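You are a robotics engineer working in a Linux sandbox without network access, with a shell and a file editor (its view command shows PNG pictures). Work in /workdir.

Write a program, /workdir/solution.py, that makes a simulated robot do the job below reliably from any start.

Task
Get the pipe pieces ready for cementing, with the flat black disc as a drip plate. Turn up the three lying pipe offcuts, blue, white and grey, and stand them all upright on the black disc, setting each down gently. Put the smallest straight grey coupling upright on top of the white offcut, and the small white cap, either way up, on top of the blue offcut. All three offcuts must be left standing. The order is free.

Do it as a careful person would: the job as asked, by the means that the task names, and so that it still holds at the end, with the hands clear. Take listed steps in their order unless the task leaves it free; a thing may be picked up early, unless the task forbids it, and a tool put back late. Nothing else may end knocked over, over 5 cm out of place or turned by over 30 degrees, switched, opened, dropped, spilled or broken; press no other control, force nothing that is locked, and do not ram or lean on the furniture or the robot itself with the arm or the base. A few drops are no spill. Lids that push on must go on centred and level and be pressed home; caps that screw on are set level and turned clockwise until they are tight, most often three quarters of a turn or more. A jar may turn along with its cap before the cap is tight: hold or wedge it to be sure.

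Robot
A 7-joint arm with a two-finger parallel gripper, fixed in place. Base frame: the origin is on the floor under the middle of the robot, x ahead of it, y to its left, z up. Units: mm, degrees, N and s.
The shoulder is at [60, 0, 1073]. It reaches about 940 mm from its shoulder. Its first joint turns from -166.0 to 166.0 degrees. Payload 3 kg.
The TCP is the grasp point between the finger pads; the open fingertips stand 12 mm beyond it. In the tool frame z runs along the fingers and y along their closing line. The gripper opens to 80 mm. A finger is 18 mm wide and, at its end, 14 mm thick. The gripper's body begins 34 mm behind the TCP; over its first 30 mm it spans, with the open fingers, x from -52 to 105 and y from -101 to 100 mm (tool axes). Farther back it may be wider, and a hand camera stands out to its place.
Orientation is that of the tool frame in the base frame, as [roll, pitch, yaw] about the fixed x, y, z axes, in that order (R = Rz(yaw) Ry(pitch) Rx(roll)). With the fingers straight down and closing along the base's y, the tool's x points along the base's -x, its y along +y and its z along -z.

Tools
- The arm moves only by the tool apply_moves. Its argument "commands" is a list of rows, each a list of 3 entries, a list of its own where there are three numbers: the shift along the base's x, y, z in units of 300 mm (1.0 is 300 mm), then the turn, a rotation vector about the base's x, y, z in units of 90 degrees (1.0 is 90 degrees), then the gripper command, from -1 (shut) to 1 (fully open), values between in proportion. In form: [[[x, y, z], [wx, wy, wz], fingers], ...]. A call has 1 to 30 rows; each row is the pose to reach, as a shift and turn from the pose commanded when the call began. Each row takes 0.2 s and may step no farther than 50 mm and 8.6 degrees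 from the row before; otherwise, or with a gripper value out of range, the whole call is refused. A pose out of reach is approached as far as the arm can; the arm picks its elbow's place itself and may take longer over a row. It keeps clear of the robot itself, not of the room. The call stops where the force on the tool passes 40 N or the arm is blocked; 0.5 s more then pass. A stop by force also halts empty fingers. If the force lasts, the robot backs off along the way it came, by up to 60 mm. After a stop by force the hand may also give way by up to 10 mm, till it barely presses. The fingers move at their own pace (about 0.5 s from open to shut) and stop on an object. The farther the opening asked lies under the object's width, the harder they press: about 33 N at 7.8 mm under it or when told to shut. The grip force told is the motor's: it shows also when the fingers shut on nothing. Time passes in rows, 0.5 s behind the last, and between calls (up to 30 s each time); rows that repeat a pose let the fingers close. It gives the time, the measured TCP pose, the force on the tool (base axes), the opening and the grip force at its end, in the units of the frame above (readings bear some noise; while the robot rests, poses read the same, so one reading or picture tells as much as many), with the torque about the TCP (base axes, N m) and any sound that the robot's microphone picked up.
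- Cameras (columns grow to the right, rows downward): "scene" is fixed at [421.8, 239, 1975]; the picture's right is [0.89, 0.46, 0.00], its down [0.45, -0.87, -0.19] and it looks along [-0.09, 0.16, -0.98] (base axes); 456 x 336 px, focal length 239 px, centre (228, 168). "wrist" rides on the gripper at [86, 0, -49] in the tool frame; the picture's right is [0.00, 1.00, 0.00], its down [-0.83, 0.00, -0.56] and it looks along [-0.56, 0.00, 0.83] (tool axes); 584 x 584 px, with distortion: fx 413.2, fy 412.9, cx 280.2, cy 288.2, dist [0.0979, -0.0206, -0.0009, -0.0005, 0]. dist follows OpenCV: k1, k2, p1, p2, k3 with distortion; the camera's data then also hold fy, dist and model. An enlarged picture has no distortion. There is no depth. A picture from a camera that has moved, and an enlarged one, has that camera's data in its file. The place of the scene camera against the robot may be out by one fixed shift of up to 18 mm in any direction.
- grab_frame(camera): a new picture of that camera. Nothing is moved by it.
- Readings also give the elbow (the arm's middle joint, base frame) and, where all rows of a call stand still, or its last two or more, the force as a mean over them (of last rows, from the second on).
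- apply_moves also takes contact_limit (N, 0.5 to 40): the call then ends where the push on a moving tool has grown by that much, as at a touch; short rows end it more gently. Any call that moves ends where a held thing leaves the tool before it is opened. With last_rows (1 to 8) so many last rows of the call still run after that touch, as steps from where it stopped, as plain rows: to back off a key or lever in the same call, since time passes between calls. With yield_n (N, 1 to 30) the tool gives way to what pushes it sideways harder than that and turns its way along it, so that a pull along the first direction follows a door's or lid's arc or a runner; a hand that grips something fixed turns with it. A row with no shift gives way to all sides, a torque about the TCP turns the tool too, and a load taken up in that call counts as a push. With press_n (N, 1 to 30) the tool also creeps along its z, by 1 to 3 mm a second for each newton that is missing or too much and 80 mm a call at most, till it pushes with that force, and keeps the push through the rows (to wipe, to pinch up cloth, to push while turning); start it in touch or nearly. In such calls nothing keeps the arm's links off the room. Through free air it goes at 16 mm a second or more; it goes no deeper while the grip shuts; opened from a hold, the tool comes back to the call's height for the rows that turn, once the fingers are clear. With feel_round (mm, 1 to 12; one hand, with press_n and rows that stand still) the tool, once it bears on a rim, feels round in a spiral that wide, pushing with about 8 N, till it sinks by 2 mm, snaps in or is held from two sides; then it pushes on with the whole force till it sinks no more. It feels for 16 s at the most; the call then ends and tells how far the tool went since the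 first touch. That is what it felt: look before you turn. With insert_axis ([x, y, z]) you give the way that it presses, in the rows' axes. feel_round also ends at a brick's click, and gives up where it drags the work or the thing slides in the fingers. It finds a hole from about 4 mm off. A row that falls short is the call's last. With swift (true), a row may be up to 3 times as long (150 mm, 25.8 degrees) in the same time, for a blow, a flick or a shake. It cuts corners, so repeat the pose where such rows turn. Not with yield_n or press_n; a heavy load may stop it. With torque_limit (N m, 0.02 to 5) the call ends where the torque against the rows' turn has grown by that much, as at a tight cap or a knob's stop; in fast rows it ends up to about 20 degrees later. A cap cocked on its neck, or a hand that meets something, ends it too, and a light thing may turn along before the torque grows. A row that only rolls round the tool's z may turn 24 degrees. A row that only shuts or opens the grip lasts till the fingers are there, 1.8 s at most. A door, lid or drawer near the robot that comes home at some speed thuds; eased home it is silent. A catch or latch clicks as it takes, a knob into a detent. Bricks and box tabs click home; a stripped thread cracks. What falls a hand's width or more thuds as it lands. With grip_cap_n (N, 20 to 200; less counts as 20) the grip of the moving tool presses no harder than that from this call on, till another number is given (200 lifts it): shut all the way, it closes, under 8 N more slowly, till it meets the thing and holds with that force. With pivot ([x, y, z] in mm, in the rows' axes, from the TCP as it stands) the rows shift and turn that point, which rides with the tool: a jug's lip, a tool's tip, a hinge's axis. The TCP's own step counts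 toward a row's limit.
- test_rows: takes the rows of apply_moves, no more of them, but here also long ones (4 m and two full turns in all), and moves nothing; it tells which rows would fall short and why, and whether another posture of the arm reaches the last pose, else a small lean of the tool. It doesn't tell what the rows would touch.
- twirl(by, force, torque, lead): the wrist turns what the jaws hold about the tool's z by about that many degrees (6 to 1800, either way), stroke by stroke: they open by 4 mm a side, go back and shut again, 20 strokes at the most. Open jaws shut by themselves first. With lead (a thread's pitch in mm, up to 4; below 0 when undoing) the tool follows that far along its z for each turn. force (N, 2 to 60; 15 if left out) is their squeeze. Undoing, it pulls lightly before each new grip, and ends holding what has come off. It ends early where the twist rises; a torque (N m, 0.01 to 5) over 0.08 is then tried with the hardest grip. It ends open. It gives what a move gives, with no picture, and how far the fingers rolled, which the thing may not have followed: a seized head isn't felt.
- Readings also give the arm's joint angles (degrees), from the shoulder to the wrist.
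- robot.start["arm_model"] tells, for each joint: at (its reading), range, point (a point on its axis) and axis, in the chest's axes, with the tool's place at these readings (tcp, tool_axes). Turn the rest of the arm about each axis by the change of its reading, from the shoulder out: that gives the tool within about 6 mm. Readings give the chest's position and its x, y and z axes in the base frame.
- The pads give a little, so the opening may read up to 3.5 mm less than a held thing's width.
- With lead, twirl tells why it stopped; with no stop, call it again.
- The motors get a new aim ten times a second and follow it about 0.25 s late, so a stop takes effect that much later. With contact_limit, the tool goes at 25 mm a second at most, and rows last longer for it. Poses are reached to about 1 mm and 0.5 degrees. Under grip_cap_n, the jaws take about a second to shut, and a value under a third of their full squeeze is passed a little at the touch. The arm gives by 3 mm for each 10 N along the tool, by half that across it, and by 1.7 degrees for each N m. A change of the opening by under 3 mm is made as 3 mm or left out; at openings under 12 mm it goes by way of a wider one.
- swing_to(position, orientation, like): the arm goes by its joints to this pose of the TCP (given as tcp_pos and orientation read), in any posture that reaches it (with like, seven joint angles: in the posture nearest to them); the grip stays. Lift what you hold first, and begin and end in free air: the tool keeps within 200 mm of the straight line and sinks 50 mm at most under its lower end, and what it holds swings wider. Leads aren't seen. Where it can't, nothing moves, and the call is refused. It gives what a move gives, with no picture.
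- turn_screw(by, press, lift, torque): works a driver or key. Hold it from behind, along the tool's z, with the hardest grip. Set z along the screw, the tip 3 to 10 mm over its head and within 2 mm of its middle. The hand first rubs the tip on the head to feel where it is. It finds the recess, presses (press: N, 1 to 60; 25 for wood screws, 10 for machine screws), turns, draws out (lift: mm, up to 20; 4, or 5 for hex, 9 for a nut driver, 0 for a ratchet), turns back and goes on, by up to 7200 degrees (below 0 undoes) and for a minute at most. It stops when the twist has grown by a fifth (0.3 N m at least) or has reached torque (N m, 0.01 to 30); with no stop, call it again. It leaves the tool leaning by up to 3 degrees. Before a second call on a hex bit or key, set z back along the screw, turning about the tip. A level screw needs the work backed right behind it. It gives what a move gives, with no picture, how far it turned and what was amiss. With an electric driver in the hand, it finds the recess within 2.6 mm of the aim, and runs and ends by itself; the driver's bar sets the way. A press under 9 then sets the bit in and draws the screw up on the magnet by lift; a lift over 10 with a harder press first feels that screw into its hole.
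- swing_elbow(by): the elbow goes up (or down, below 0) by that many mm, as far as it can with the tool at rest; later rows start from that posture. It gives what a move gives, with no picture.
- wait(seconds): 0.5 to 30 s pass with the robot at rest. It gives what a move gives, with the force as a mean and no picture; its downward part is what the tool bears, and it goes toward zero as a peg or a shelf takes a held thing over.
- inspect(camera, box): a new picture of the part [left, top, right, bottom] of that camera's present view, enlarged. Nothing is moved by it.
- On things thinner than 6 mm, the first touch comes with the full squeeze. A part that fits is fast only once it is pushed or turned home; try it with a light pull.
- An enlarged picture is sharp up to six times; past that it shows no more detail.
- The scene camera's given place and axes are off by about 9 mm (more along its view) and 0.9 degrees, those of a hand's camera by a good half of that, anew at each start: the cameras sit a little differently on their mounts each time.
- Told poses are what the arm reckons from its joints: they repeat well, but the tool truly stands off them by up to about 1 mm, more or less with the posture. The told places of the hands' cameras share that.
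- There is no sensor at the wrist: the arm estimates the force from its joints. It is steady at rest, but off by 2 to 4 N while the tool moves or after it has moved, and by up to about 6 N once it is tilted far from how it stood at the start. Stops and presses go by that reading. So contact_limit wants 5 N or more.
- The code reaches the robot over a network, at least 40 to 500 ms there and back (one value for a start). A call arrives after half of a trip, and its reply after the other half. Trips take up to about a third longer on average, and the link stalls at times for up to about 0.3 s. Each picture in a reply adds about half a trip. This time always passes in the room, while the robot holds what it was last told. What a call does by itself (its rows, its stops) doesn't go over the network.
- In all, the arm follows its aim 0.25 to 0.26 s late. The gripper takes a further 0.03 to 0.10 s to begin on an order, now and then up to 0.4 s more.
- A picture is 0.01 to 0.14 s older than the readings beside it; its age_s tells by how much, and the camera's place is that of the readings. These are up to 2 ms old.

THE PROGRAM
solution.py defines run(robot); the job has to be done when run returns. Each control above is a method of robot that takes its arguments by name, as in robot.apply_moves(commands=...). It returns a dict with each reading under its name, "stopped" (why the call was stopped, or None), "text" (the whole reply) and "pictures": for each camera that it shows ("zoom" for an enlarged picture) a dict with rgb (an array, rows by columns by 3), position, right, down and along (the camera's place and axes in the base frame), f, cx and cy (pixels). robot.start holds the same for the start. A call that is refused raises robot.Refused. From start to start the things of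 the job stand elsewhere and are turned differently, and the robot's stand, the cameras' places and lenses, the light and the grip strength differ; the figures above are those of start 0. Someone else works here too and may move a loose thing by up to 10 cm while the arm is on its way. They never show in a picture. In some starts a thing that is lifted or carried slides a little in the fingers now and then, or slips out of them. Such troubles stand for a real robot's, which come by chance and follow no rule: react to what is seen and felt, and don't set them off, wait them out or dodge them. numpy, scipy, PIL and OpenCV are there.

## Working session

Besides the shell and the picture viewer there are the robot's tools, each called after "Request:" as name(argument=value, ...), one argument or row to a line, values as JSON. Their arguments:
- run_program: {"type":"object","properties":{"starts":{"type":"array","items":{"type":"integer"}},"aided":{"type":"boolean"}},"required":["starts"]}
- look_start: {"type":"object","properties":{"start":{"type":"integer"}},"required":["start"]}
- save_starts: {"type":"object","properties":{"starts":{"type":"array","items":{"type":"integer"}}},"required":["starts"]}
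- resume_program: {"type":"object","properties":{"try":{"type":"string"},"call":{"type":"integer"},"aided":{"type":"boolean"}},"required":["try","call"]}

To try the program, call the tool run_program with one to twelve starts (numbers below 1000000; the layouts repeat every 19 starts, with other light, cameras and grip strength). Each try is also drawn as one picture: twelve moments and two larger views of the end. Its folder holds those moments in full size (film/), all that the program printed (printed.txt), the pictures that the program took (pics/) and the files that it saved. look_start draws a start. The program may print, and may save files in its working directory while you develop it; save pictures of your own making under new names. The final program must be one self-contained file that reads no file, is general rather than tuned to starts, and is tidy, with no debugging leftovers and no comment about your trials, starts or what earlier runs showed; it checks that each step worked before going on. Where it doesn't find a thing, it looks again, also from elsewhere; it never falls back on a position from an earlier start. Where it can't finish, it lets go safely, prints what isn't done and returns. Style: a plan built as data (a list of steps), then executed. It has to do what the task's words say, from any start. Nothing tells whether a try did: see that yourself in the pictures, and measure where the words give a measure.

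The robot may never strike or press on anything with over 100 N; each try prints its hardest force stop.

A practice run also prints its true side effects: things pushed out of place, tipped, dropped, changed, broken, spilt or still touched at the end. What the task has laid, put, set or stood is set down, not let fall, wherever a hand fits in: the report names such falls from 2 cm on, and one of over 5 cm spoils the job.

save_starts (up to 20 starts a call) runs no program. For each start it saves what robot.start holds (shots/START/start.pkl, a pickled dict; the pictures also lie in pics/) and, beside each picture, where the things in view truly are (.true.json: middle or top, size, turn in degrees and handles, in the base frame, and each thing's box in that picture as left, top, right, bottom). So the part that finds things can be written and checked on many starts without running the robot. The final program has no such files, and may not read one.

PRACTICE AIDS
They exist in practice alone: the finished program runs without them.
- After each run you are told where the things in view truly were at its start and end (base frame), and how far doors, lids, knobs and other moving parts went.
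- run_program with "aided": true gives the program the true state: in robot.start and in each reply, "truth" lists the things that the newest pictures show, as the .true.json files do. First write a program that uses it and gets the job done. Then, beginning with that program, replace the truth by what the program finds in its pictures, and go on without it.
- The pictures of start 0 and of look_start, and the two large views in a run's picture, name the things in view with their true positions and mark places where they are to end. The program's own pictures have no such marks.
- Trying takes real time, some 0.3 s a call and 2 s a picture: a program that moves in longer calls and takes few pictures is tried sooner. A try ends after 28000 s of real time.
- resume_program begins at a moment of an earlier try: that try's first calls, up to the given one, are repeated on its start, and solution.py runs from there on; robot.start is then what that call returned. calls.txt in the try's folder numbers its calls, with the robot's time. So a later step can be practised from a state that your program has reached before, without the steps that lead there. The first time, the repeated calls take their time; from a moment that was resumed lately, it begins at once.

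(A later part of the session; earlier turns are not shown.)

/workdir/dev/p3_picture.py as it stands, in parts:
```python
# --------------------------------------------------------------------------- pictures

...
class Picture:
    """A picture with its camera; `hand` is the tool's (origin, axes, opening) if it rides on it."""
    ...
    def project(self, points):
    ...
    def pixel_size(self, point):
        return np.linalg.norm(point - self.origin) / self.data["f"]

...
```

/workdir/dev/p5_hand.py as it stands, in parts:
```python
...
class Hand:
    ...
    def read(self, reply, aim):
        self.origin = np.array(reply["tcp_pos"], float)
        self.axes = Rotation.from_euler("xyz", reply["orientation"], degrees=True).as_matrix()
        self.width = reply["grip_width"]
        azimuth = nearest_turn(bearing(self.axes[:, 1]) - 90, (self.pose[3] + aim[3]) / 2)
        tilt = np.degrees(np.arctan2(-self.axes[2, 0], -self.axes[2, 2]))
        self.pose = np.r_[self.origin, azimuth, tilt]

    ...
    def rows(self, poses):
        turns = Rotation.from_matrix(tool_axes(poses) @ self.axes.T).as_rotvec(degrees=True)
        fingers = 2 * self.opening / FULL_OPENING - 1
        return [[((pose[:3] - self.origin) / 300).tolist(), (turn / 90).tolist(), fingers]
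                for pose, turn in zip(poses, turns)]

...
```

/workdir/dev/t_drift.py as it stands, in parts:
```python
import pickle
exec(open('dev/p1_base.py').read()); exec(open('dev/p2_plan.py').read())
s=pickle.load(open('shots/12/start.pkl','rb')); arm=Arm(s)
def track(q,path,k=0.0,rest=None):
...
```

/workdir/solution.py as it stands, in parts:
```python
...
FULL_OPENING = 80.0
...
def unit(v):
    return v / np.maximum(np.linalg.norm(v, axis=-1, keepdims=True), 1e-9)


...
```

```bash
cd /workdir; python - <<'EOF'
p='dev/p5_hand.py'; s=open(p).read()
s=s.replace("""        fingers = 2 * self.opening / FULL_OPENING - 1
        return [[""","""        for before, turn in zip(turns, turns[1:]):
            if np.linalg.norm(turn - before) > 180:         # past half a turn: keep going the same way
                turn -= 360 * unit(turn)
        fingers = 2 * self.opening / FULL_OPENING - 1
        return [[""")
open(p,'w').write(s)
EOF
cat > dev/mk.sh <<'EOF'
#!/bin/bash
cd /workdir; cat dev/p[1-6]_*.py "$@" > solution.py; python -c "import ast;ast.parse(open('solution.py').read())"
EOF
chmod +x dev/mk.sh; dev/mk.sh dev/aided.py
```

```text
(no output)
```

Request:
run_program(
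  starts=[12],
  aided=true,
)

```text
start 12: the program ran to its end; ended at 343 s after 276 calls; force stops 4, the hardest at 57 N; side effects: coupling tipped; picture: runs/009_start12/film.png
truly, at the start (base frame, mm): pipe offcut middle [510.0, -110.0, 875.0], turned -90.0 degrees; reactor disc middle [684.0, -300.0, 863.0], turned 41.0 degrees; pipe coupling middle [581.0, 351.0, 884.0], turned 179.0 degrees; pipe offcut middle [520.0, -280.0, 875.0], turned -90.0 degrees; pipe offcut middle [495.0, -450.0, 875.0], turned -90.0 degrees; end cap middle [425.0, 19.0, 868.0], turned 79.0 degrees; pipe coupling middle [523.0, 340.0, 887.0], turned -166.0 degrees; pipe coupling middle [591.0, 279.0, 892.0], turned -176.0 degrees; parts tray middle [620.0, 220.0, 915.0], turned -177.0 degrees; pipe elbow middle [674.0, 344.0, 877.0], turned -171.0 degrees; pipe elbow middle [688.0, 238.0, 880.0], turned 177.0 degrees; pipe elbow middle [686.0, 145.0, 883.0], turned -167.0 degrees; small parts bin middle [875.0, 230.0, 1200.0], turned -180.0 degrees; small parts bin middle [875.0, 120.0, 1200.0], turned -180.0 degrees; thread tape middle [875.0, 120.0, 1182.0], turned 124.0 degrees
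truly, at the end (base frame, mm): pipe offcut middle [678.0, -254.0, 917.0], turned -113.0 degrees; reactor disc middle [684.0, -300.0, 863.0], turned 41.0 degrees; pipe coupling middle [678.0, -255.0, 987.0], turned -113.0 degrees; pipe offcut middle [710.0, -313.0, 907.0], turned 61.0 degrees; pipe offcut middle [645.0, -325.0, 932.0], turned -120.0 degrees; end cap middle [425.0, 19.0, 868.0], turned 79.0 degrees; thread tape middle [875.0, -320.0, 1212.0], turned -64.0 degrees; small parts bin middle [875.0, -320.0, 1230.0], turned -180.0 degrees; flare nut middle [875.0, -210.0, 1214.0], turned 56.0 degrees; small parts bin middle [875.0, -210.0, 1230.0], turned -180.0 degrees; cable gland middle [875.0, -100.0, 1219.0], turned 123.0 degrees; small parts bin middle [875.0, -100.0, 1230.0], turned -180.0 degrees
te cap [425.0, 19.0, 868.0] 79.0 0
   TRUE smallest coupling [678.0, -255.0, 987.0] -113.0 178
   TRUE middle coupling [516.0, 331.0, 887.0] -166.0 0
   TRUE large coupling [583.0, 272.0, 892.0] -176.0 0
   TRUE black disc [684.0, -300.0, 863.0] 41.0 0
   TRUE white cap [425.0, 19.0, 868.0] 79.0 0
white cap Grip(lean=-45, depth=-1.0, opening=48.0) [ 425.   19.  877. -102.  -45.] True 0.1
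TROUBLE the arm did not get through (stopped in row 6: the force on the tool passed its limit at 44 N (the readings are from after the stop); the commanded pose is now the measured one)
   TRUE white offcut [678.0, -254.0, 917.0] -113.0 178
   TRUE grey offcut [710.0, -313.0, 907.0] 61.0 178
   TRUE blue offcut [645.0, -325.0, 932.0] -120.0 178
   TRUE white cap [425.0, 19.0, 868.0] 79.0 0
   TRUE smallest coupling [678.0, -255.0, 987.0] -113.0 178
   TRUE middle coupling [514.0, 330.0, 887.0] -167.0 0
   TRUE large coupling [581.0, 270.0, 892.0] -177.0 0
   TRUE black disc [684.0, -300.0, 863.0] 41.0 0
   TRUE white cap [425.0, 19.0, 868.0] 79.0 0
white cap Grip(lean=-45, depth=-1.0, opening=48.0) [ 425.   19.  877. -102.  -45.] True 0.1
TROUBLE the arm did not get through (stopped in row 5: the force on the tool passed its limit at 49 N (the readings are from after the stop); the commanded pose is now the measured one)
   TRUE white offcut [678.0, -254.0, 917.0] -113.0 178
   TRUE grey offcut [710.0, -313.0, 907.0] 61.0 178
   TRUE blue offcut [645.0, -325.0, 932.0] -120.0 178
   TRUE white cap [425.0, 19.0, 868.0] 79.0 0
   TRUE smallest coupling [678.0, -255.0, 987.0] -113.0 178
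   TRUE middle coupling [516.0, 332.0, 887.0] -166.0 0
   TRUE large coupling [583.0, 272.0, 892.0] -177.0 0
   TRUE black disc [684.0, -300.0, 863.0] 41.0 0
   TRUE white cap [425.0, 19.0, 868.0] 79.0 0
white cap Grip(lean=-45, depth=-1.0, opening=48.0) [ 425.   19.  877. -102.  -45.] True 0.1
TROUBLE the arm did not get through (stopped in row 5: the force on the tool passed its limit at 40 N (the readings are from after the stop); the commanded pose is now the measured one)
   TRUE white offcut [678.0, -254.0, 917.0] -113.0 178
   TRUE grey offcut [710.0, -313.0, 907.0] 61.0 178
   TRUE blue offcut [645.0, -325.0, 932.0] -120.0 178
   TRUE white cap [425.0, 19.0, 868.0] 79.0 0
   TRUE smallest coupling [678.0, -255.0, 987.0] -113.0 178
   TRUE middle coupling [516.0, 332.0, 887.0] -167.0 0
   TRUE large coupling [583.0, 273.0, 892.0] -177.0 0
   TRUE black disc [684.0, -300.0, 863.0] 41.0 0
```

View /workdir/runs/009_start12/film.png

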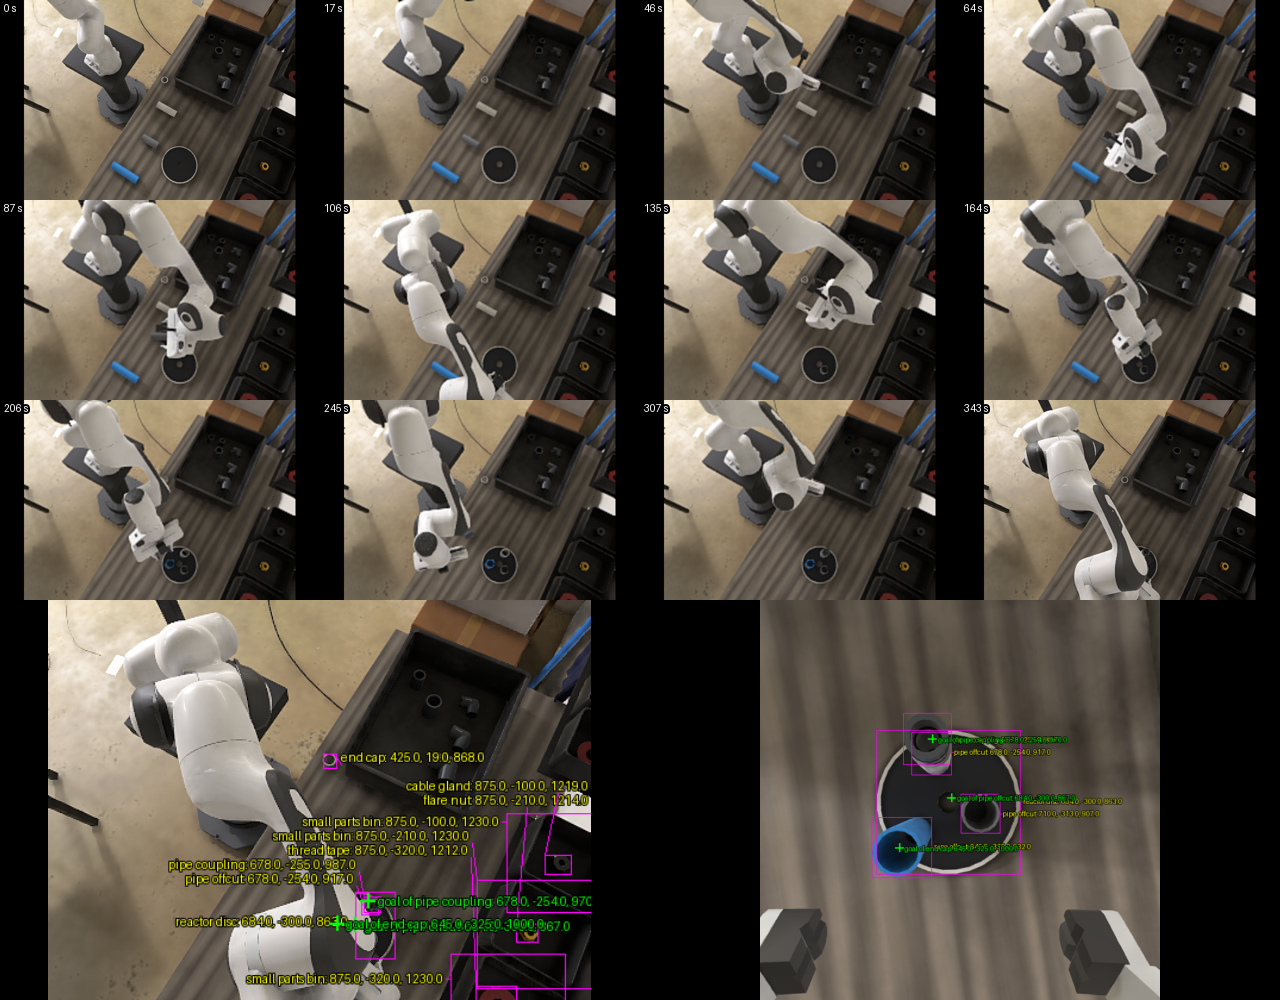

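```bash
cd /workdir; grep -v "TRUE" runs/009_start12/printed.txt | cut -c1-220; grep -n "stopped" runs/009_start12/moves.txt | cut -c1-330
```

```text
Bench(yaw=np.float64(-0.5999999999999979), front=np.float64(386.0), top=860.0, doubt=0.0)
grey offcut Grip(lean=46, depth=20.0, opening=46.0) [ 540. -280.  877.    0.  -44.] True 0.7
   LOAD true-believed [-0.2  0.1 -0.2] 90 89.9
TROUBLE the grey offcut is no longer in the fingers
grey offcut Grip(lean=46, depth=20.0, opening=46.0) [ 565. -229.  877.   28.  -44.] True 0.7
   LOAD true-believed [ 0.1  0.2 -0.8] 90 90.5
   LOAD true-believed [-0.3  0.1 -0.4] 179 0.1
   LOAD true-believed [ 0.1 -0.4 -0.3] 179 0.2
   touch True [ 0.4 -0.3  1.  -0.2 -0.1]
white offcut Grip(lean=42, depth=20.0, opening=46.0) [ 540. -110.  877.    0.  -48.] True 0.3
   LOAD true-believed [ 0.2 -0.2 -0.8] 90 90.4
   LOAD true-believed [ 0.6  0.6 -0.2] 180 0.3
   LOAD true-believed [ 0.4  0.5 -0.6] 180 0.2
   touch True [-0.7  0.5  1.7  0.2 -0.2]
blue offcut Grip(lean=42, depth=20.0, opening=46.0) [ 540. -450.  877.    0.  -48.] True 0.1
   LOAD true-believed [-0.2 -0.2 -0. ] 90 89.8
   LOAD true-believed [ 0.8 -0.3  0.4] 179 0.2
   LOAD true-believed [ 0.4 -0.4  0.1] 179 0.2
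   touch True [ 0.1  0.1  1.6  0.  -0.1]
smallest coupling Grip(lean=8, depth=11.142857142857142, opening=42.0) [581. 351. 892.  71.   8.] False 0.6
   LOAD true-believed [0.7 0.5 0.3] 0 0.1
TROUBLE the smallest coupling is no longer in the fingers
smallest coupling Grip(lean=42, depth=11.142857142857142, opening=42.0) [ 525. -265.  879. -122.  -48.] True 0.0
   LOAD true-believed [-0.5  0.   0.3] 91 90.2
   LOAD true-believed [-0.2  0.3 -0.2] 179 0.2
   LOAD true-believed [ 0.2 -0.6  0. ] 178 0.2
   touch True [ 0.2  0.4  1.2 -0.1 -0.1]
white cap Grip(lean=-45, depth=-1.0, opening=48.0) [ 425.   19.  877. -102.  -45.] True 0.1
TROUBLE the arm did not get through (stopped in row 11: the force on the tool passed its limit at 57 N (the readings are from after the stop); the commanded pose is now the measured one)
white cap Grip(lean=-45, depth=-1.0, opening=48.0) [ 425.   19.  877. -102.  -45.] True 0.1
TROUBLE the arm did not get through (stopped in row 6: the force on the tool passed its limit at 44 N (the readings are from after the stop); the commanded pose is now the measured one)
white cap Grip(lean=-45, depth=-1.0, opening=48.0) [ 425.   19.  877. -102.  -45.] True 0.1
TROUBLE the arm did not get through (stopped in row 5: the force on the tool passed its limit at 49 N (the readings are from after the stop); the commanded pose is now the measured one)
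white cap Grip(lean=-45, depth=-1.0, opening=48.0) [ 425.   19.  877. -102.  -45.] True 0.1
TROUBLE the arm did not get through (stopped in row 5: the force on the tool passed its limit at 40 N (the readings are from after the stop); the commanded pose is now the measured one)
25:     76.3 16 [602.3, -309.9, 931.5] [180.0, -9.9, -150.2] [-0.9, -0.8, 1.2] 0.0 [-5.1, 27.0, -25.2, 104.8, 3.3, 55.8, -60.2] stopped in row 12: the held thing left the tool; the commanded pose is now the measured one [('stopped in row 12', 'the held thing left the tool; the commanded pose is now the measured one')]
45:     119.0 12 [711.0, -315.7, 927.1] [179.7, 46.2, -101.1] [-0.5, -0.5, 1.0] 31.2 [-39.8, 56.8, 5.8, 56.3, 36.0, 90.1, -122.3] stopped in row 11: the force on the tool changed by as much as was asked; the commanded pose now lies on the row's line, as far along as the tool got [('stopped in row 11', "the force on the tool chan
65:     163.8 12 [677.0, -252.2, 947.8] [-179.9, 42.0, 158.0] [0.3, -0.2, 0.7] 31.6 [-23.7, 22.7, 3.4, 126.8, 10.2, -11.7, -9.8] stopped in row 10: the force on the tool changed by as much as was asked; the commanded pose now lies on the row's line, as far along as the tool got [('stopped in row 10', "the force on the tool chang
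82:     202.8 12 [643.6, -324.7, 977.7] [-179.7, 41.7, 151.1] [1.2, 1.3, 1.8] 31.6 [-27.8, 19.0, -0.4, 126.9, 5.1, -7.6, -4.5] stopped in row 9: the force on the tool changed by as much as was asked; the commanded pose now lies on the row's line, as far along as the tool got [('stopped in row 9', "the force on the tool changed b
98:     244.7 6 [481.7, -409.3, 937.9] [180.0, 7.9, 135.6] [-1.3, -1.2, 1.0] 0.0 [-13.6, 15.8, -30.8, 124.2, 13.6, 35.0, -9.1] stopped in row 6: the held thing left the tool; the commanded pose is now the measured one [('stopped in row 6', 'the held thing left the tool; the commanded pose is now the measured one')]
119:     291.6 12 [674.4, -252.0, 995.9] [-179.9, 42.1, 157.6] [0.9, -0.8, 0.9] 28.1 [-22.0, 16.3, -0.5, 127.8, -1.1, -6.2, 1.1] stopped in row 12: the force on the tool changed by as much as was asked; the commanded pose now lies on the row's line, as far along as the tool got [('stopped in row 12', "the force on the tool chang
124:     304.4 14 [439.4, 16.7, 982.8] [175.3, -42.6, 102.8] [-1.1, -0.9, 3.7] 80.0 [-6.9, -12.3, -7.3, 148.8, 42.2, 67.2, 40.0] stopped in row 11: the force on the tool passed its limit at 57 N (the readings are from after the stop); the commanded pose is now the measured one [('stops so far', '1, the hardest at 57 N'), ('stopp
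129:     314.0 7 [432.7, 4.6, 983.5] [176.5, -41.9, 88.7] [-1.4, -2.5, 2.3] 80.0 [-8.1, -17.6, -7.5, 154.6, 46.6, 60.4, 47.3] stopped in row 6: the force on the tool passed its limit at 44 N (the readings are from after the stop); the commanded pose is now the measured one [('stops so far', '2, the hardest at 57 N'), ('stopped i
134:     323.3 5 [430.3, 4.5, 978.8] [175.5, -42.8, 83.8] [1.5, -2.2, 3.6] 80.0 [-7.8, -19.5, -7.7, 157.6, 50.9, 56.7, 48.0] stopped in row 5: the force on the tool passed its limit at 49 N (the readings are from after the stop); the commanded pose is now the measured one [('stops so far', '3, the hardest at 57 N'), ('stopped in
139:     332.7 5 [425.9, 2.3, 980.5] [179.2, -41.1, 84.7] [0.2, -1.7, 1.8] 79.8 [-8.4, -18.6, -7.5, 155.8, 45.7, 59.8, 50.4] stopped in row 5: the force on the tool passed its limit at 40 N (the readings are from after the stop); the commanded pose is now the measured one [('stops so far', '4, the hardest at 57 N'), ('stopped in
```

```bash
cd /workdir; sed -n '20,27p;84,100p;120,126p' runs/009_start12/moves.txt | cut -c1-150; grep -n "TRUE middle" runs/009_start12/printed.txt; python - <<'EOF'
import pickle
L=pickle.load(open('runs/009_start12/log.pkl','rb'))
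for i,l in enumerate(L): print(i,l['tag'],l['held'] and l['held'][0],l['last']['tcp_pos'],l['truth']['tray']['centre'])
EOF
```

```text
     66.6 10 [539.5, -280.4, 876.5] [179.5, -43.8, -179.4] [-1.3, -0.7, 2.7] 46.0 [-0.8, 44.2, -29.3, 89.5, -0.3, 90.0, -30.4]  
     67.8 3 [540.4, -279.9, 877.6] [-179.7, -44.1, -179.9] [-1.0, -0.3, 2.4] 46.0 [-0.6, 44.3, -29.4, 89.2, -0.6, 90.2, -29.9]  
     69.0 2 [540.4, -279.9, 877.6] [-179.7, -44.1, -180.0] [-1.0, -0.4, 2.8] 31.4 [-0.6, 44.3, -29.4, 89.2, -0.6, 90.2, -29.9]  [('mean force', [-0.96
     70.3 4 [540.1, -280.2, 902.0] [-179.7, -44.0, 179.5] [-0.8, -1.2, 0.2] 31.2 [-0.4, 42.1, -29.9, 88.9, -1.2, 92.6, -29.9]  
     73.5 3 [539.8, -279.4, 917.7] [179.7, -43.9, -180.0] [0.3, -1.5, -0.2] 31.2 [-0.3, 40.6, -30.1, 88.8, -1.6, 94.0, -30.4]  
     76.3 16 [602.3, -309.9, 931.5] [180.0, -9.9, -150.2] [-0.9, -0.8, 1.2] 0.0 [-5.1, 27.0, -25.2, 104.8, 3.3, 55.8, -60.2] stopped in row 12: the he
     77.7 2 [602.3, -310.2, 931.4] [-180.0, -9.9, -150.3] [-0.5, -0.5, 1.3] 50.0 [-5.1, 27.0, -25.2, 104.8, 3.3, 55.8, -60.1]  [('mean force', [-0.58,
     79.1 4 [601.6, -310.1, 981.7] [-180.0, -9.9, -150.3] [-0.1, -0.1, 0.3] 50.0 [-4.6, 23.0, -25.9, 102.7, 1.5, 61.6, -59.7]  
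     205.5 5 [604.1, -302.3, 993.5] [-179.7, 41.8, 151.1] [0.9, -1.1, 0.5] 44.5 [-27.7, 11.1, -0.4, 136.1, 5.3, -8.9, -4.5]  
     207.9 2 [604.3, -302.3, 993.4] [-179.7, 41.7, 151.1] [1.0, -0.8, 0.8] 79.6 [-27.7, 11.1, -0.4, 136.0, 5.3, -8.9, -4.5]  [('mean force', [0.95, -0
     212.6 20 [612.7, 322.4, 1055.4] [-179.8, -34.1, 138.8] [-0.5, -0.2, 1.3] 79.6 [30.8, 27.2, -12.2, 84.4, 34.6, 88.6, 53.2]  
     219.3 21 [581.5, 351.3, 957.7] [-180.0, 7.7, -108.8] [0.1, -0.1, 0.8] 79.6 [31.1, 18.3, 2.1, 113.3, 6.1, 42.6, -42.3]  
     221.6 2 [581.3, 351.5, 957.5] [179.9, 8.1, -108.9] [-0.2, -0.4, 1.0] 41.6 [31.0, 18.2, 2.2, 113.5, 6.5, 42.2, -42.6]  [('mean force', [-0.03, -0.
     223.0 4 [581.3, 350.2, 937.6] [179.9, 8.1, -108.4] [1.4, 0.4, 0.1] 41.6 [30.7, 19.9, 2.5, 114.2, 6.7, 39.8, -43.5]  
     224.2 3 [580.4, 351.5, 938.0] [-179.7, 7.8, -108.4] [1.3, 0.4, -0.3] 41.6 [31.1, 19.9, 2.3, 114.2, 6.0, 39.7, -42.7]  
     225.3 3 [580.9, 350.8, 937.9] [179.9, 8.1, -108.5] [0.8, 0.5, -0.7] 41.6 [30.7, 19.9, 2.5, 114.2, 6.7, 39.8, -43.4]  
     227.9 10 [581.0, 351.1, 892.2] [179.9, 8.1, -108.5] [-0.2, -1.9, 1.1] 41.6 [30.4, 24.5, 3.0, 114.9, 6.9, 34.5, -43.9]  
     229.6 2 [580.9, 351.1, 892.3] [179.9, 8.1, -108.5] [-0.4, -1.8, 1.3] 28.4 [30.4, 24.5, 3.0, 114.9, 6.9, 34.5, -43.9]  [('mean force', [-0.3, -1.8
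     231.0 4 [581.7, 350.5, 917.8] [179.9, 8.1, -108.5] [1.4, -0.9, -0.6] 28.4 [30.2, 21.9, 3.0, 114.6, 6.6, 37.4, -43.6]  
     234.6 6 [581.4, 351.0, 1008.0] [-179.7, 7.8, -108.9] [-0.6, -0.3, 0.7] 28.4 [30.2, 14.2, 3.0, 111.2, 5.1, 48.4, -41.2]  
     238.8 18 [531.6, -29.7, 1017.7] [-179.9, 8.3, -165.9] [1.0, -0.1, -0.2] 28.4 [11.9, -12.9, -16.1, 143.3, -1.6, 41.2, -17.0]  
     243.0 18 [481.9, -410.3, 1027.3] [179.6, 8.0, 135.5] [2.5, -0.2, 0.2] 28.4 [-11.2, 6.8, -33.8, 120.3, 5.9, 46.1, -3.8]  
     244.7 6 [481.7, -409.3, 937.9] [180.0, 7.9, 135.6] [-1.3, -1.2, 1.0] 0.0 [-13.6, 15.8, -30.8, 124.2, 13.6, 35.0, -9.1] stopped in row 6: the held
     246.1 2 [481.7, -409.3, 937.9] [180.0, 7.9, 135.6] [-1.3, -1.1, 0.7] 49.5 [-13.5, 15.8, -30.8, 124.2, 13.6, 35.0, -9.0]  [('mean force', [-1.33, 
     247.5 4 [481.9, -409.4, 988.1] [180.0, 7.9, 135.6] [0.1, -1.4, 0.5] 49.5 [-12.0, 10.3, -32.7, 122.5, 8.4, 41.1, -5.4]  
     292.7 2 [674.4, -251.9, 995.9] [-179.9, 42.1, 157.6] [1.1, -1.0, 0.0] 41.1 [-22.0, 16.3, -0.5, 127.8, -1.1, -6.2, 1.1]  [('mean force', [1.04, -0
     294.3 5 [632.9, -235.4, 1012.2] [-179.9, 42.2, 157.6] [2.6, 0.2, -1.4] 41.1 [-21.7, 8.3, -0.8, 136.7, -1.1, -7.2, 1.1]  
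     296.7 2 [633.0, -235.4, 1012.0] [-179.9, 42.1, 157.6] [2.6, 0.4, -1.0] 80.0 [-21.8, 8.3, -0.8, 136.7, -1.1, -7.1, 1.1]  [('mean force', [2.56, 0.
     300.3 14 [462.6, 0.0, 1038.8] [-179.8, -33.7, 152.9] [-0.1, -1.7, 0.2] 80.0 [-2.7, -3.2, -3.1, 125.5, 11.3, 89.6, 18.0]  
     304.4 14 [439.4, 16.7, 982.8] [175.3, -42.6, 102.8] [-1.1, -0.9, 3.7] 80.0 [-6.9, -12.3, -7.3, 148.8, 42.2, 67.2, 40.0] stopped in row 11: the fo
     305.6 2 [439.6, 16.7, 983.3] [176.0, -42.4, 102.4] [-0.7, -0.5, 5.0] 49.9 [-6.9, -12.2, -7.1, 148.5, 41.7, 67.5, 40.6]  [('mean force', [-0.5, -0
     307.0 4 [447.6, -28.3, 998.7] [-179.7, -42.6, 99.5] [-0.7, -1.0, 0.2] 49.9 [-9.9, -9.1, -10.1, 142.1, 36.0, 74.4, 42.1]  [('stops so far', '1, th
7:   TRUE middle coupling [523.0, 340.0, 887.0] -166.0 0
20:   TRUE middle coupling [523.0, 340.0, 887.0] -166.0 0
60:   TRUE middle coupling [523.0, 340.0, 887.0] -166.0 0
80:   TRUE middle coupling [516.0, 331.0, 887.0] -166.0 0
91:   TRUE middle coupling [514.0, 330.0, 887.0] -167.0 0
102:   TRUE middle coupling [516.0, 332.0, 887.0] -166.0 0
113:   TRUE middle coupling [516.0, 332.0, 887.0] -167.0 0
0 survey None [627.7, -378.9, 1191.6] [620.0, 220.0, 915.0]
1 survey None [622.5, -99.7, 1190.8] [620.0, 220.0, 915.0]
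2 survey None [623.6, 180.7, 1190.5] [620.0, 220.0, 915.0]
3 survey None [609.4, 453.6, 1191.6] [620.0, 220.0, 915.0]
4 calib None [426.9, -23.5, 1047.5] [620.0, 220.0, 915.0]
5 calib None [427.3, -24.2, 917.1] [620.0, 220.0, 915.0]
6 calib None [440.3, 19.5, 949.5] [620.0, 220.0, 915.0]
7 calib None [427.7, -24.6, 916.5] [620.0, 220.0, 915.0]
8 look grey offcut None [519.2, -322.2, 1046.6] [620.0, 220.0, 915.0]
9 pick grey offcut None [539.5, -280.4, 942.4] [620.0, 220.0, 915.0]
10 place grey offcut grey offcut [540.1, -280.2, 901.6] [620.0, 220.0, 915.0]
11 place grey offcut None [601.7, -310.1, 981.4] [620.0, 220.0, 915.0]
12 look grey offcut None [582.4, -214.3, 1045.9] [620.0, 220.0, 915.0]
13 pick grey offcut None [564.9, -228.9, 942.2] [620.0, 220.0, 915.0]
14 place grey offcut grey offcut [564.4, -228.9, 901.6] [620.0, 220.0, 915.0]
15 place grey offcut grey offcut [702.6, -358.3, 941.6] [620.0, 220.0, 915.0]
16 place grey offcut grey offcut [710.2, -315.1, 938.0] [620.0, 220.0, 915.0]
17 place grey offcut None [702.4, -359.4, 942.8] [620.0, 220.0, 915.0]
18 look white offcut None [520.8, -68.0, 1046.5] [620.0, 220.0, 915.0]
19 pick white offcut None [540.2, -110.4, 942.7] [620.0, 220.0, 915.0]
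20 place white offcut white offcut [540.6, -109.7, 901.3] [620.0, 220.0, 915.0]
21 place white offcut white offcut [636.2, -235.8, 962.4] [620.0, 220.0, 915.0]
22 place white offcut white offcut [677.3, -253.0, 957.9] [620.0, 220.0, 915.0]
23 place white offcut None [636.5, -235.1, 963.6] [620.0, 220.0, 915.0]
24 look blue offcut None [535.4, -461.9, 1045.9] [620.0, 220.0, 915.0]
25 pick blue offcut None [540.5, -450.4, 942.4] [620.0, 220.0, 915.0]
26 place blue offcut blue offcut [539.9, -450.7, 902.1] [620.0, 220.0, 915.0]
27 place blue offcut blue offcut [605.0, -302.9, 991.9] [620.0, 220.0, 915.0]
28 place blue offcut blue offcut [643.0, -324.8, 988.4] [620.0, 220.0, 915.0]
29 place blue offcut None [604.3, -302.3, 993.4] [620.0, 220.0, 915.0]
30 look smallest coupling None [612.6, 322.4, 1055.3] [620.0, 220.0, 915.0]
31 pick smallest coupling None [581.5, 351.3, 957.7] [620.0, 220.0, 915.0]
32 place smallest coupling smallest coupling [581.7, 350.6, 917.6] [620.0, 220.0, 915.0]
33 place smallest coupling None [481.8, -409.4, 987.8] [620.0, 220.0, 915.0]
34 look smallest coupling None [559.6, -287.3, 1046.6] [620.0, 220.0, 915.0]
35 pick smallest coupling None [524.4, -265.9, 943.8] [620.0, 220.0, 915.0]
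36 place smallest coupling smallest coupling [524.7, -264.9, 903.6] [620.0, 220.0, 915.0]
37 place smallest coupling smallest coupling [633.1, -235.7, 1011.0] [620.0, 220.0, 915.0]
38 place smallest coupling smallest coupling [674.6, -252.9, 1006.4] [620.0, 220.0, 915.0]
39 place smallest coupling None [633.0, -235.4, 1012.0] [620.0, 220.0, 915.0]
40 look white cap None [462.7, -0.1, 1038.7] [620.0, 220.0, 915.0]
41 pick white cap None [447.7, -27.8, 998.8] [613.0, 210.0, 915.0]
42 look white cap None [437.7, -22.4, 1039.0] [613.0, 210.0, 915.0]
43 pick white cap None [429.8, -40.1, 999.0] [610.0, 208.0, 915.0]
44 look white cap None [427.9, -24.0, 1039.2] [610.0, 208.0, 915.0]
45 pick white cap None [423.0, -39.9, 994.3] [613.0, 211.0, 915.0]
46 look white cap None [427.2, -23.5, 1039.3] [613.0, 211.0, 915.0]
47 pick white cap None [421.5, -41.9, 996.2] [612.0, 212.0, 915.0]
48 final None [676.2, -341.8, 1094.1] [612.0, 212.0, 915.0]
```

View /workdir/runs/009_start12/film/10_307s.png

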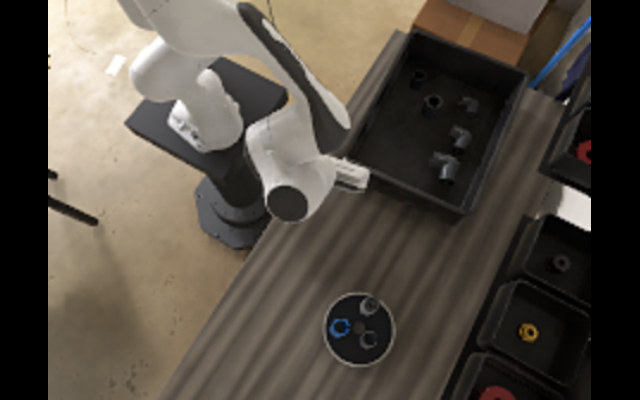

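```bash
cd /workdir; cat > dev/sheet.py <<'EOF'
import pickle,sys,cv2,numpy as np
L=pickle.load(open(sys.argv[1]+'/log.pkl','rb')); idx=[int(a) for a in sys.argv[2:]]
ims=[]
for i in idx:
    im=cv2.cvtColor(L[i]['data']['rgb'],cv2.COLOR_RGB2BGR).copy(); im=cv2.resize(im,(584,584)); cv2.putText(im,f"{i} {L[i]['tag']}",(5,18),0,0.6,(0,255,255),1); ims.append(im)
while len(ims)%3: ims.append(np.zeros_like(ims[0]))
cv2.imwrite('pics/sheet.png',np.vstack([np.hstack(ims[i:i+3]) for i in range(0,len(ims),3)]))
EOF
python dev/sheet.py runs/009_start12 31 32 35 36 37 38
```

```text
(no output)
```

View /workdir/pics/sheet.png

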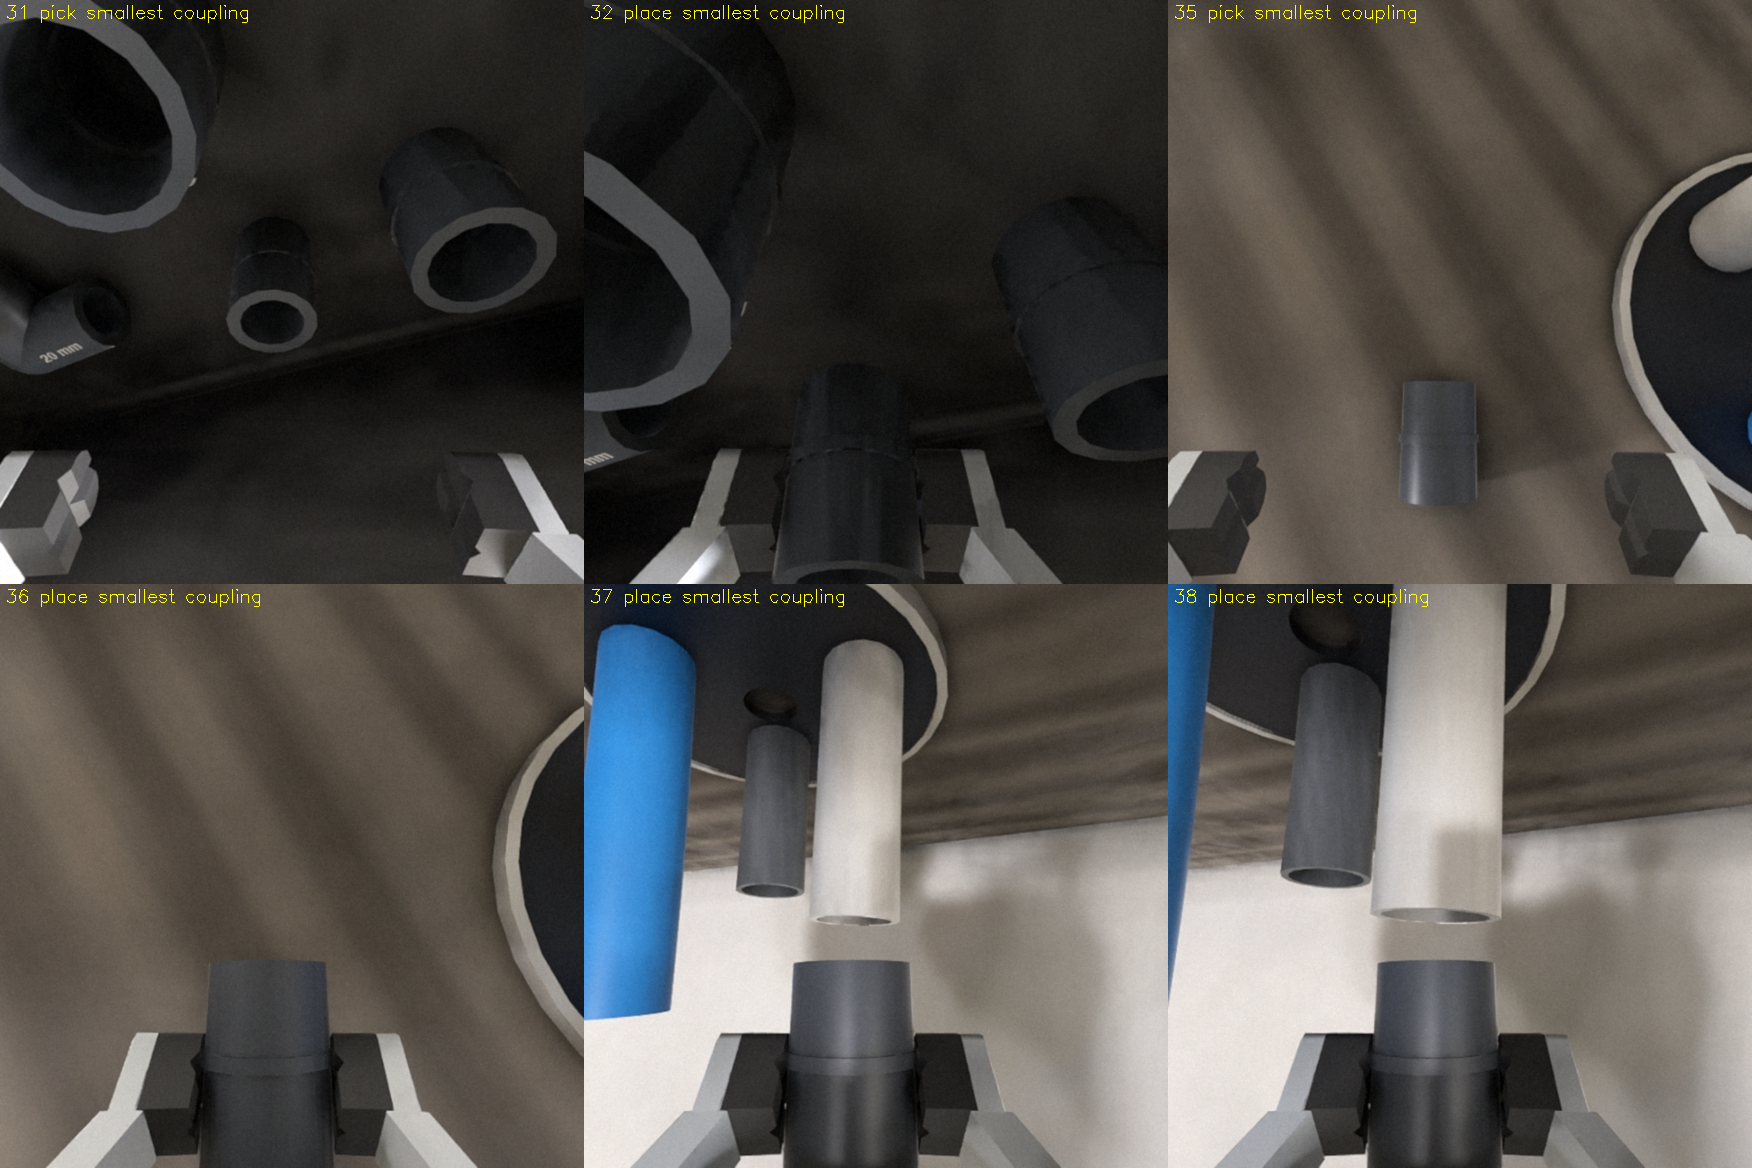

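```bash
cd /workdir; cat > dev/crops.py <<'EOF'
import pickle,glob,json
exec(open('dev/p1_base.py').read()); exec(open('dev/p3_picture.py').read())
ims=[]
def add(data,c,tag):
    p=Picture(data); px=p.project(np.array(c,float)); 
    if not (20<px[0]<564 and 20<px[1]<564): return
    r=38/p.pixel_size(np.array(c,float))
    if r<30: return
    M=np.array([[r/110,0,px[0]-r],[0,r/110,px[1]-r]])
    im=cv2.warpAffine(data['rgb'],M,(220,220),flags=cv2.WARP_INVERSE_MAP|cv2.INTER_CUBIC)
    im=(255*(im/255.)**0.6).astype(np.uint8)[...,::-1].copy(); cv2.putText(im,tag,(3,14),0,0.45,(0,255,255),1); ims.append(im)
L=pickle.load(open('runs/009_start12/log.pkl','rb'))
for i,l in enumerate(L): add(l['data'],l['truth']['smallest coupling']['centre'],str(i))
for f in sorted(glob.glob('shots/*/start.pkl')):
    s=pickle.load(open(f,'rb')); T=json.load(open(glob.glob(f.replace('start.pkl','pics/*wrist.true.json'))[0]))
    for t in (T if isinstance(T,list) else T['things']):
        if t['name']=='pipe coupling' and t['size'][0]<30: add(s['pictures']['wrist'],t.get('centre',t.get('middle')),f.split('/')[1])
ims=ims[:40]
while len(ims)%8: ims.append(np.zeros_like(ims[0]))
cv2.imwrite('pics/sheet.png',np.vstack([np.hstack(ims[i:i+8]) for i in range(0,len(ims),8)]))
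EOF
ls shots/0 shots/0/pics; head -c 600 shots/0/pics/*wrist.true.json; python dev/crops.py
```

```text
shots/0:
pics
start.pkl

shots/0/pics:
000_scene.json
000_scene.png
000_scene.true.json
000_wrist.json
000_wrist.png
000_wrist.true.json
{"time_s": 0.0, "things": [{"name": "pipe offcut", "centre": [474.0, 318.0, 875.0], "size": [32.0, 30.0, 100.0], "yaw": -45.0, "tilt": 90, "foot_top_z": [860.0, 890.0]}, {"name": "reactor disc", "centre": [699.0, 397.0, 863.0], "size": [150.0, 143.0, 6.0], "yaw": 31.0, "tilt": 0, "foot_top_z": [860.0, 866.0]}, {"name": "pipe coupling", "centre": [198.0, 694.0, 884.0], "size": [28.0, 27.0, 39.0], "yaw": -136.0, "tilt": 0, "foot_top_z": [864.0, 903.0]}, {"name": "pipe offcut", "centre": [601.0, 205.0, 875.0], "size": [32.0, 30.0, 80.0], "yaw": -45.0, "tilt": 90, "foot_top_z": [860.0, 890.0], "bo
```

View /workdir/pics/sheet.png

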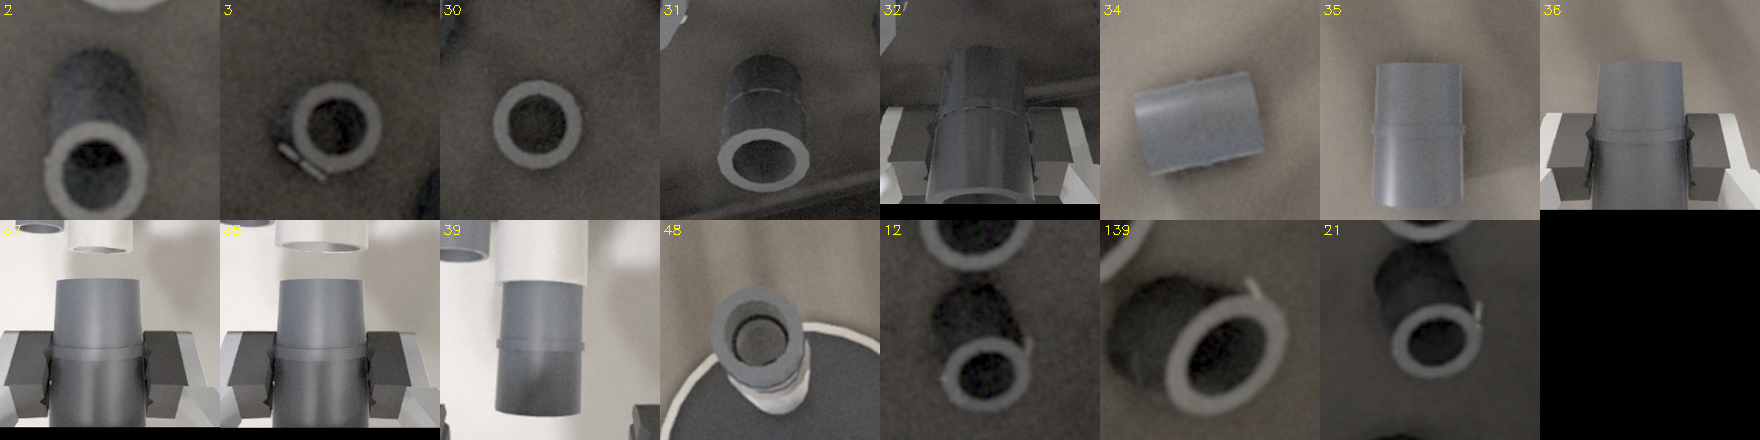

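```bash
cd /workdir
python - <<'EOF'
s=open('/workdir/dev/sheet.py').read().replace("im=cv2.resize(im,(584,584))","im=cv2.resize(im,(400,400),interpolation=cv2.INTER_AREA)").replace("%3","%4").replace("i+3","i+4").replace("len(ims),3","len(ims),4")
open('/workdir/dev/sheet.py','w').write(s)
EOF
python dev/sheet.py runs/009_start12 0 1 2 3 9 10 15 16 17 21 27 29
```

```text
(no output)
```

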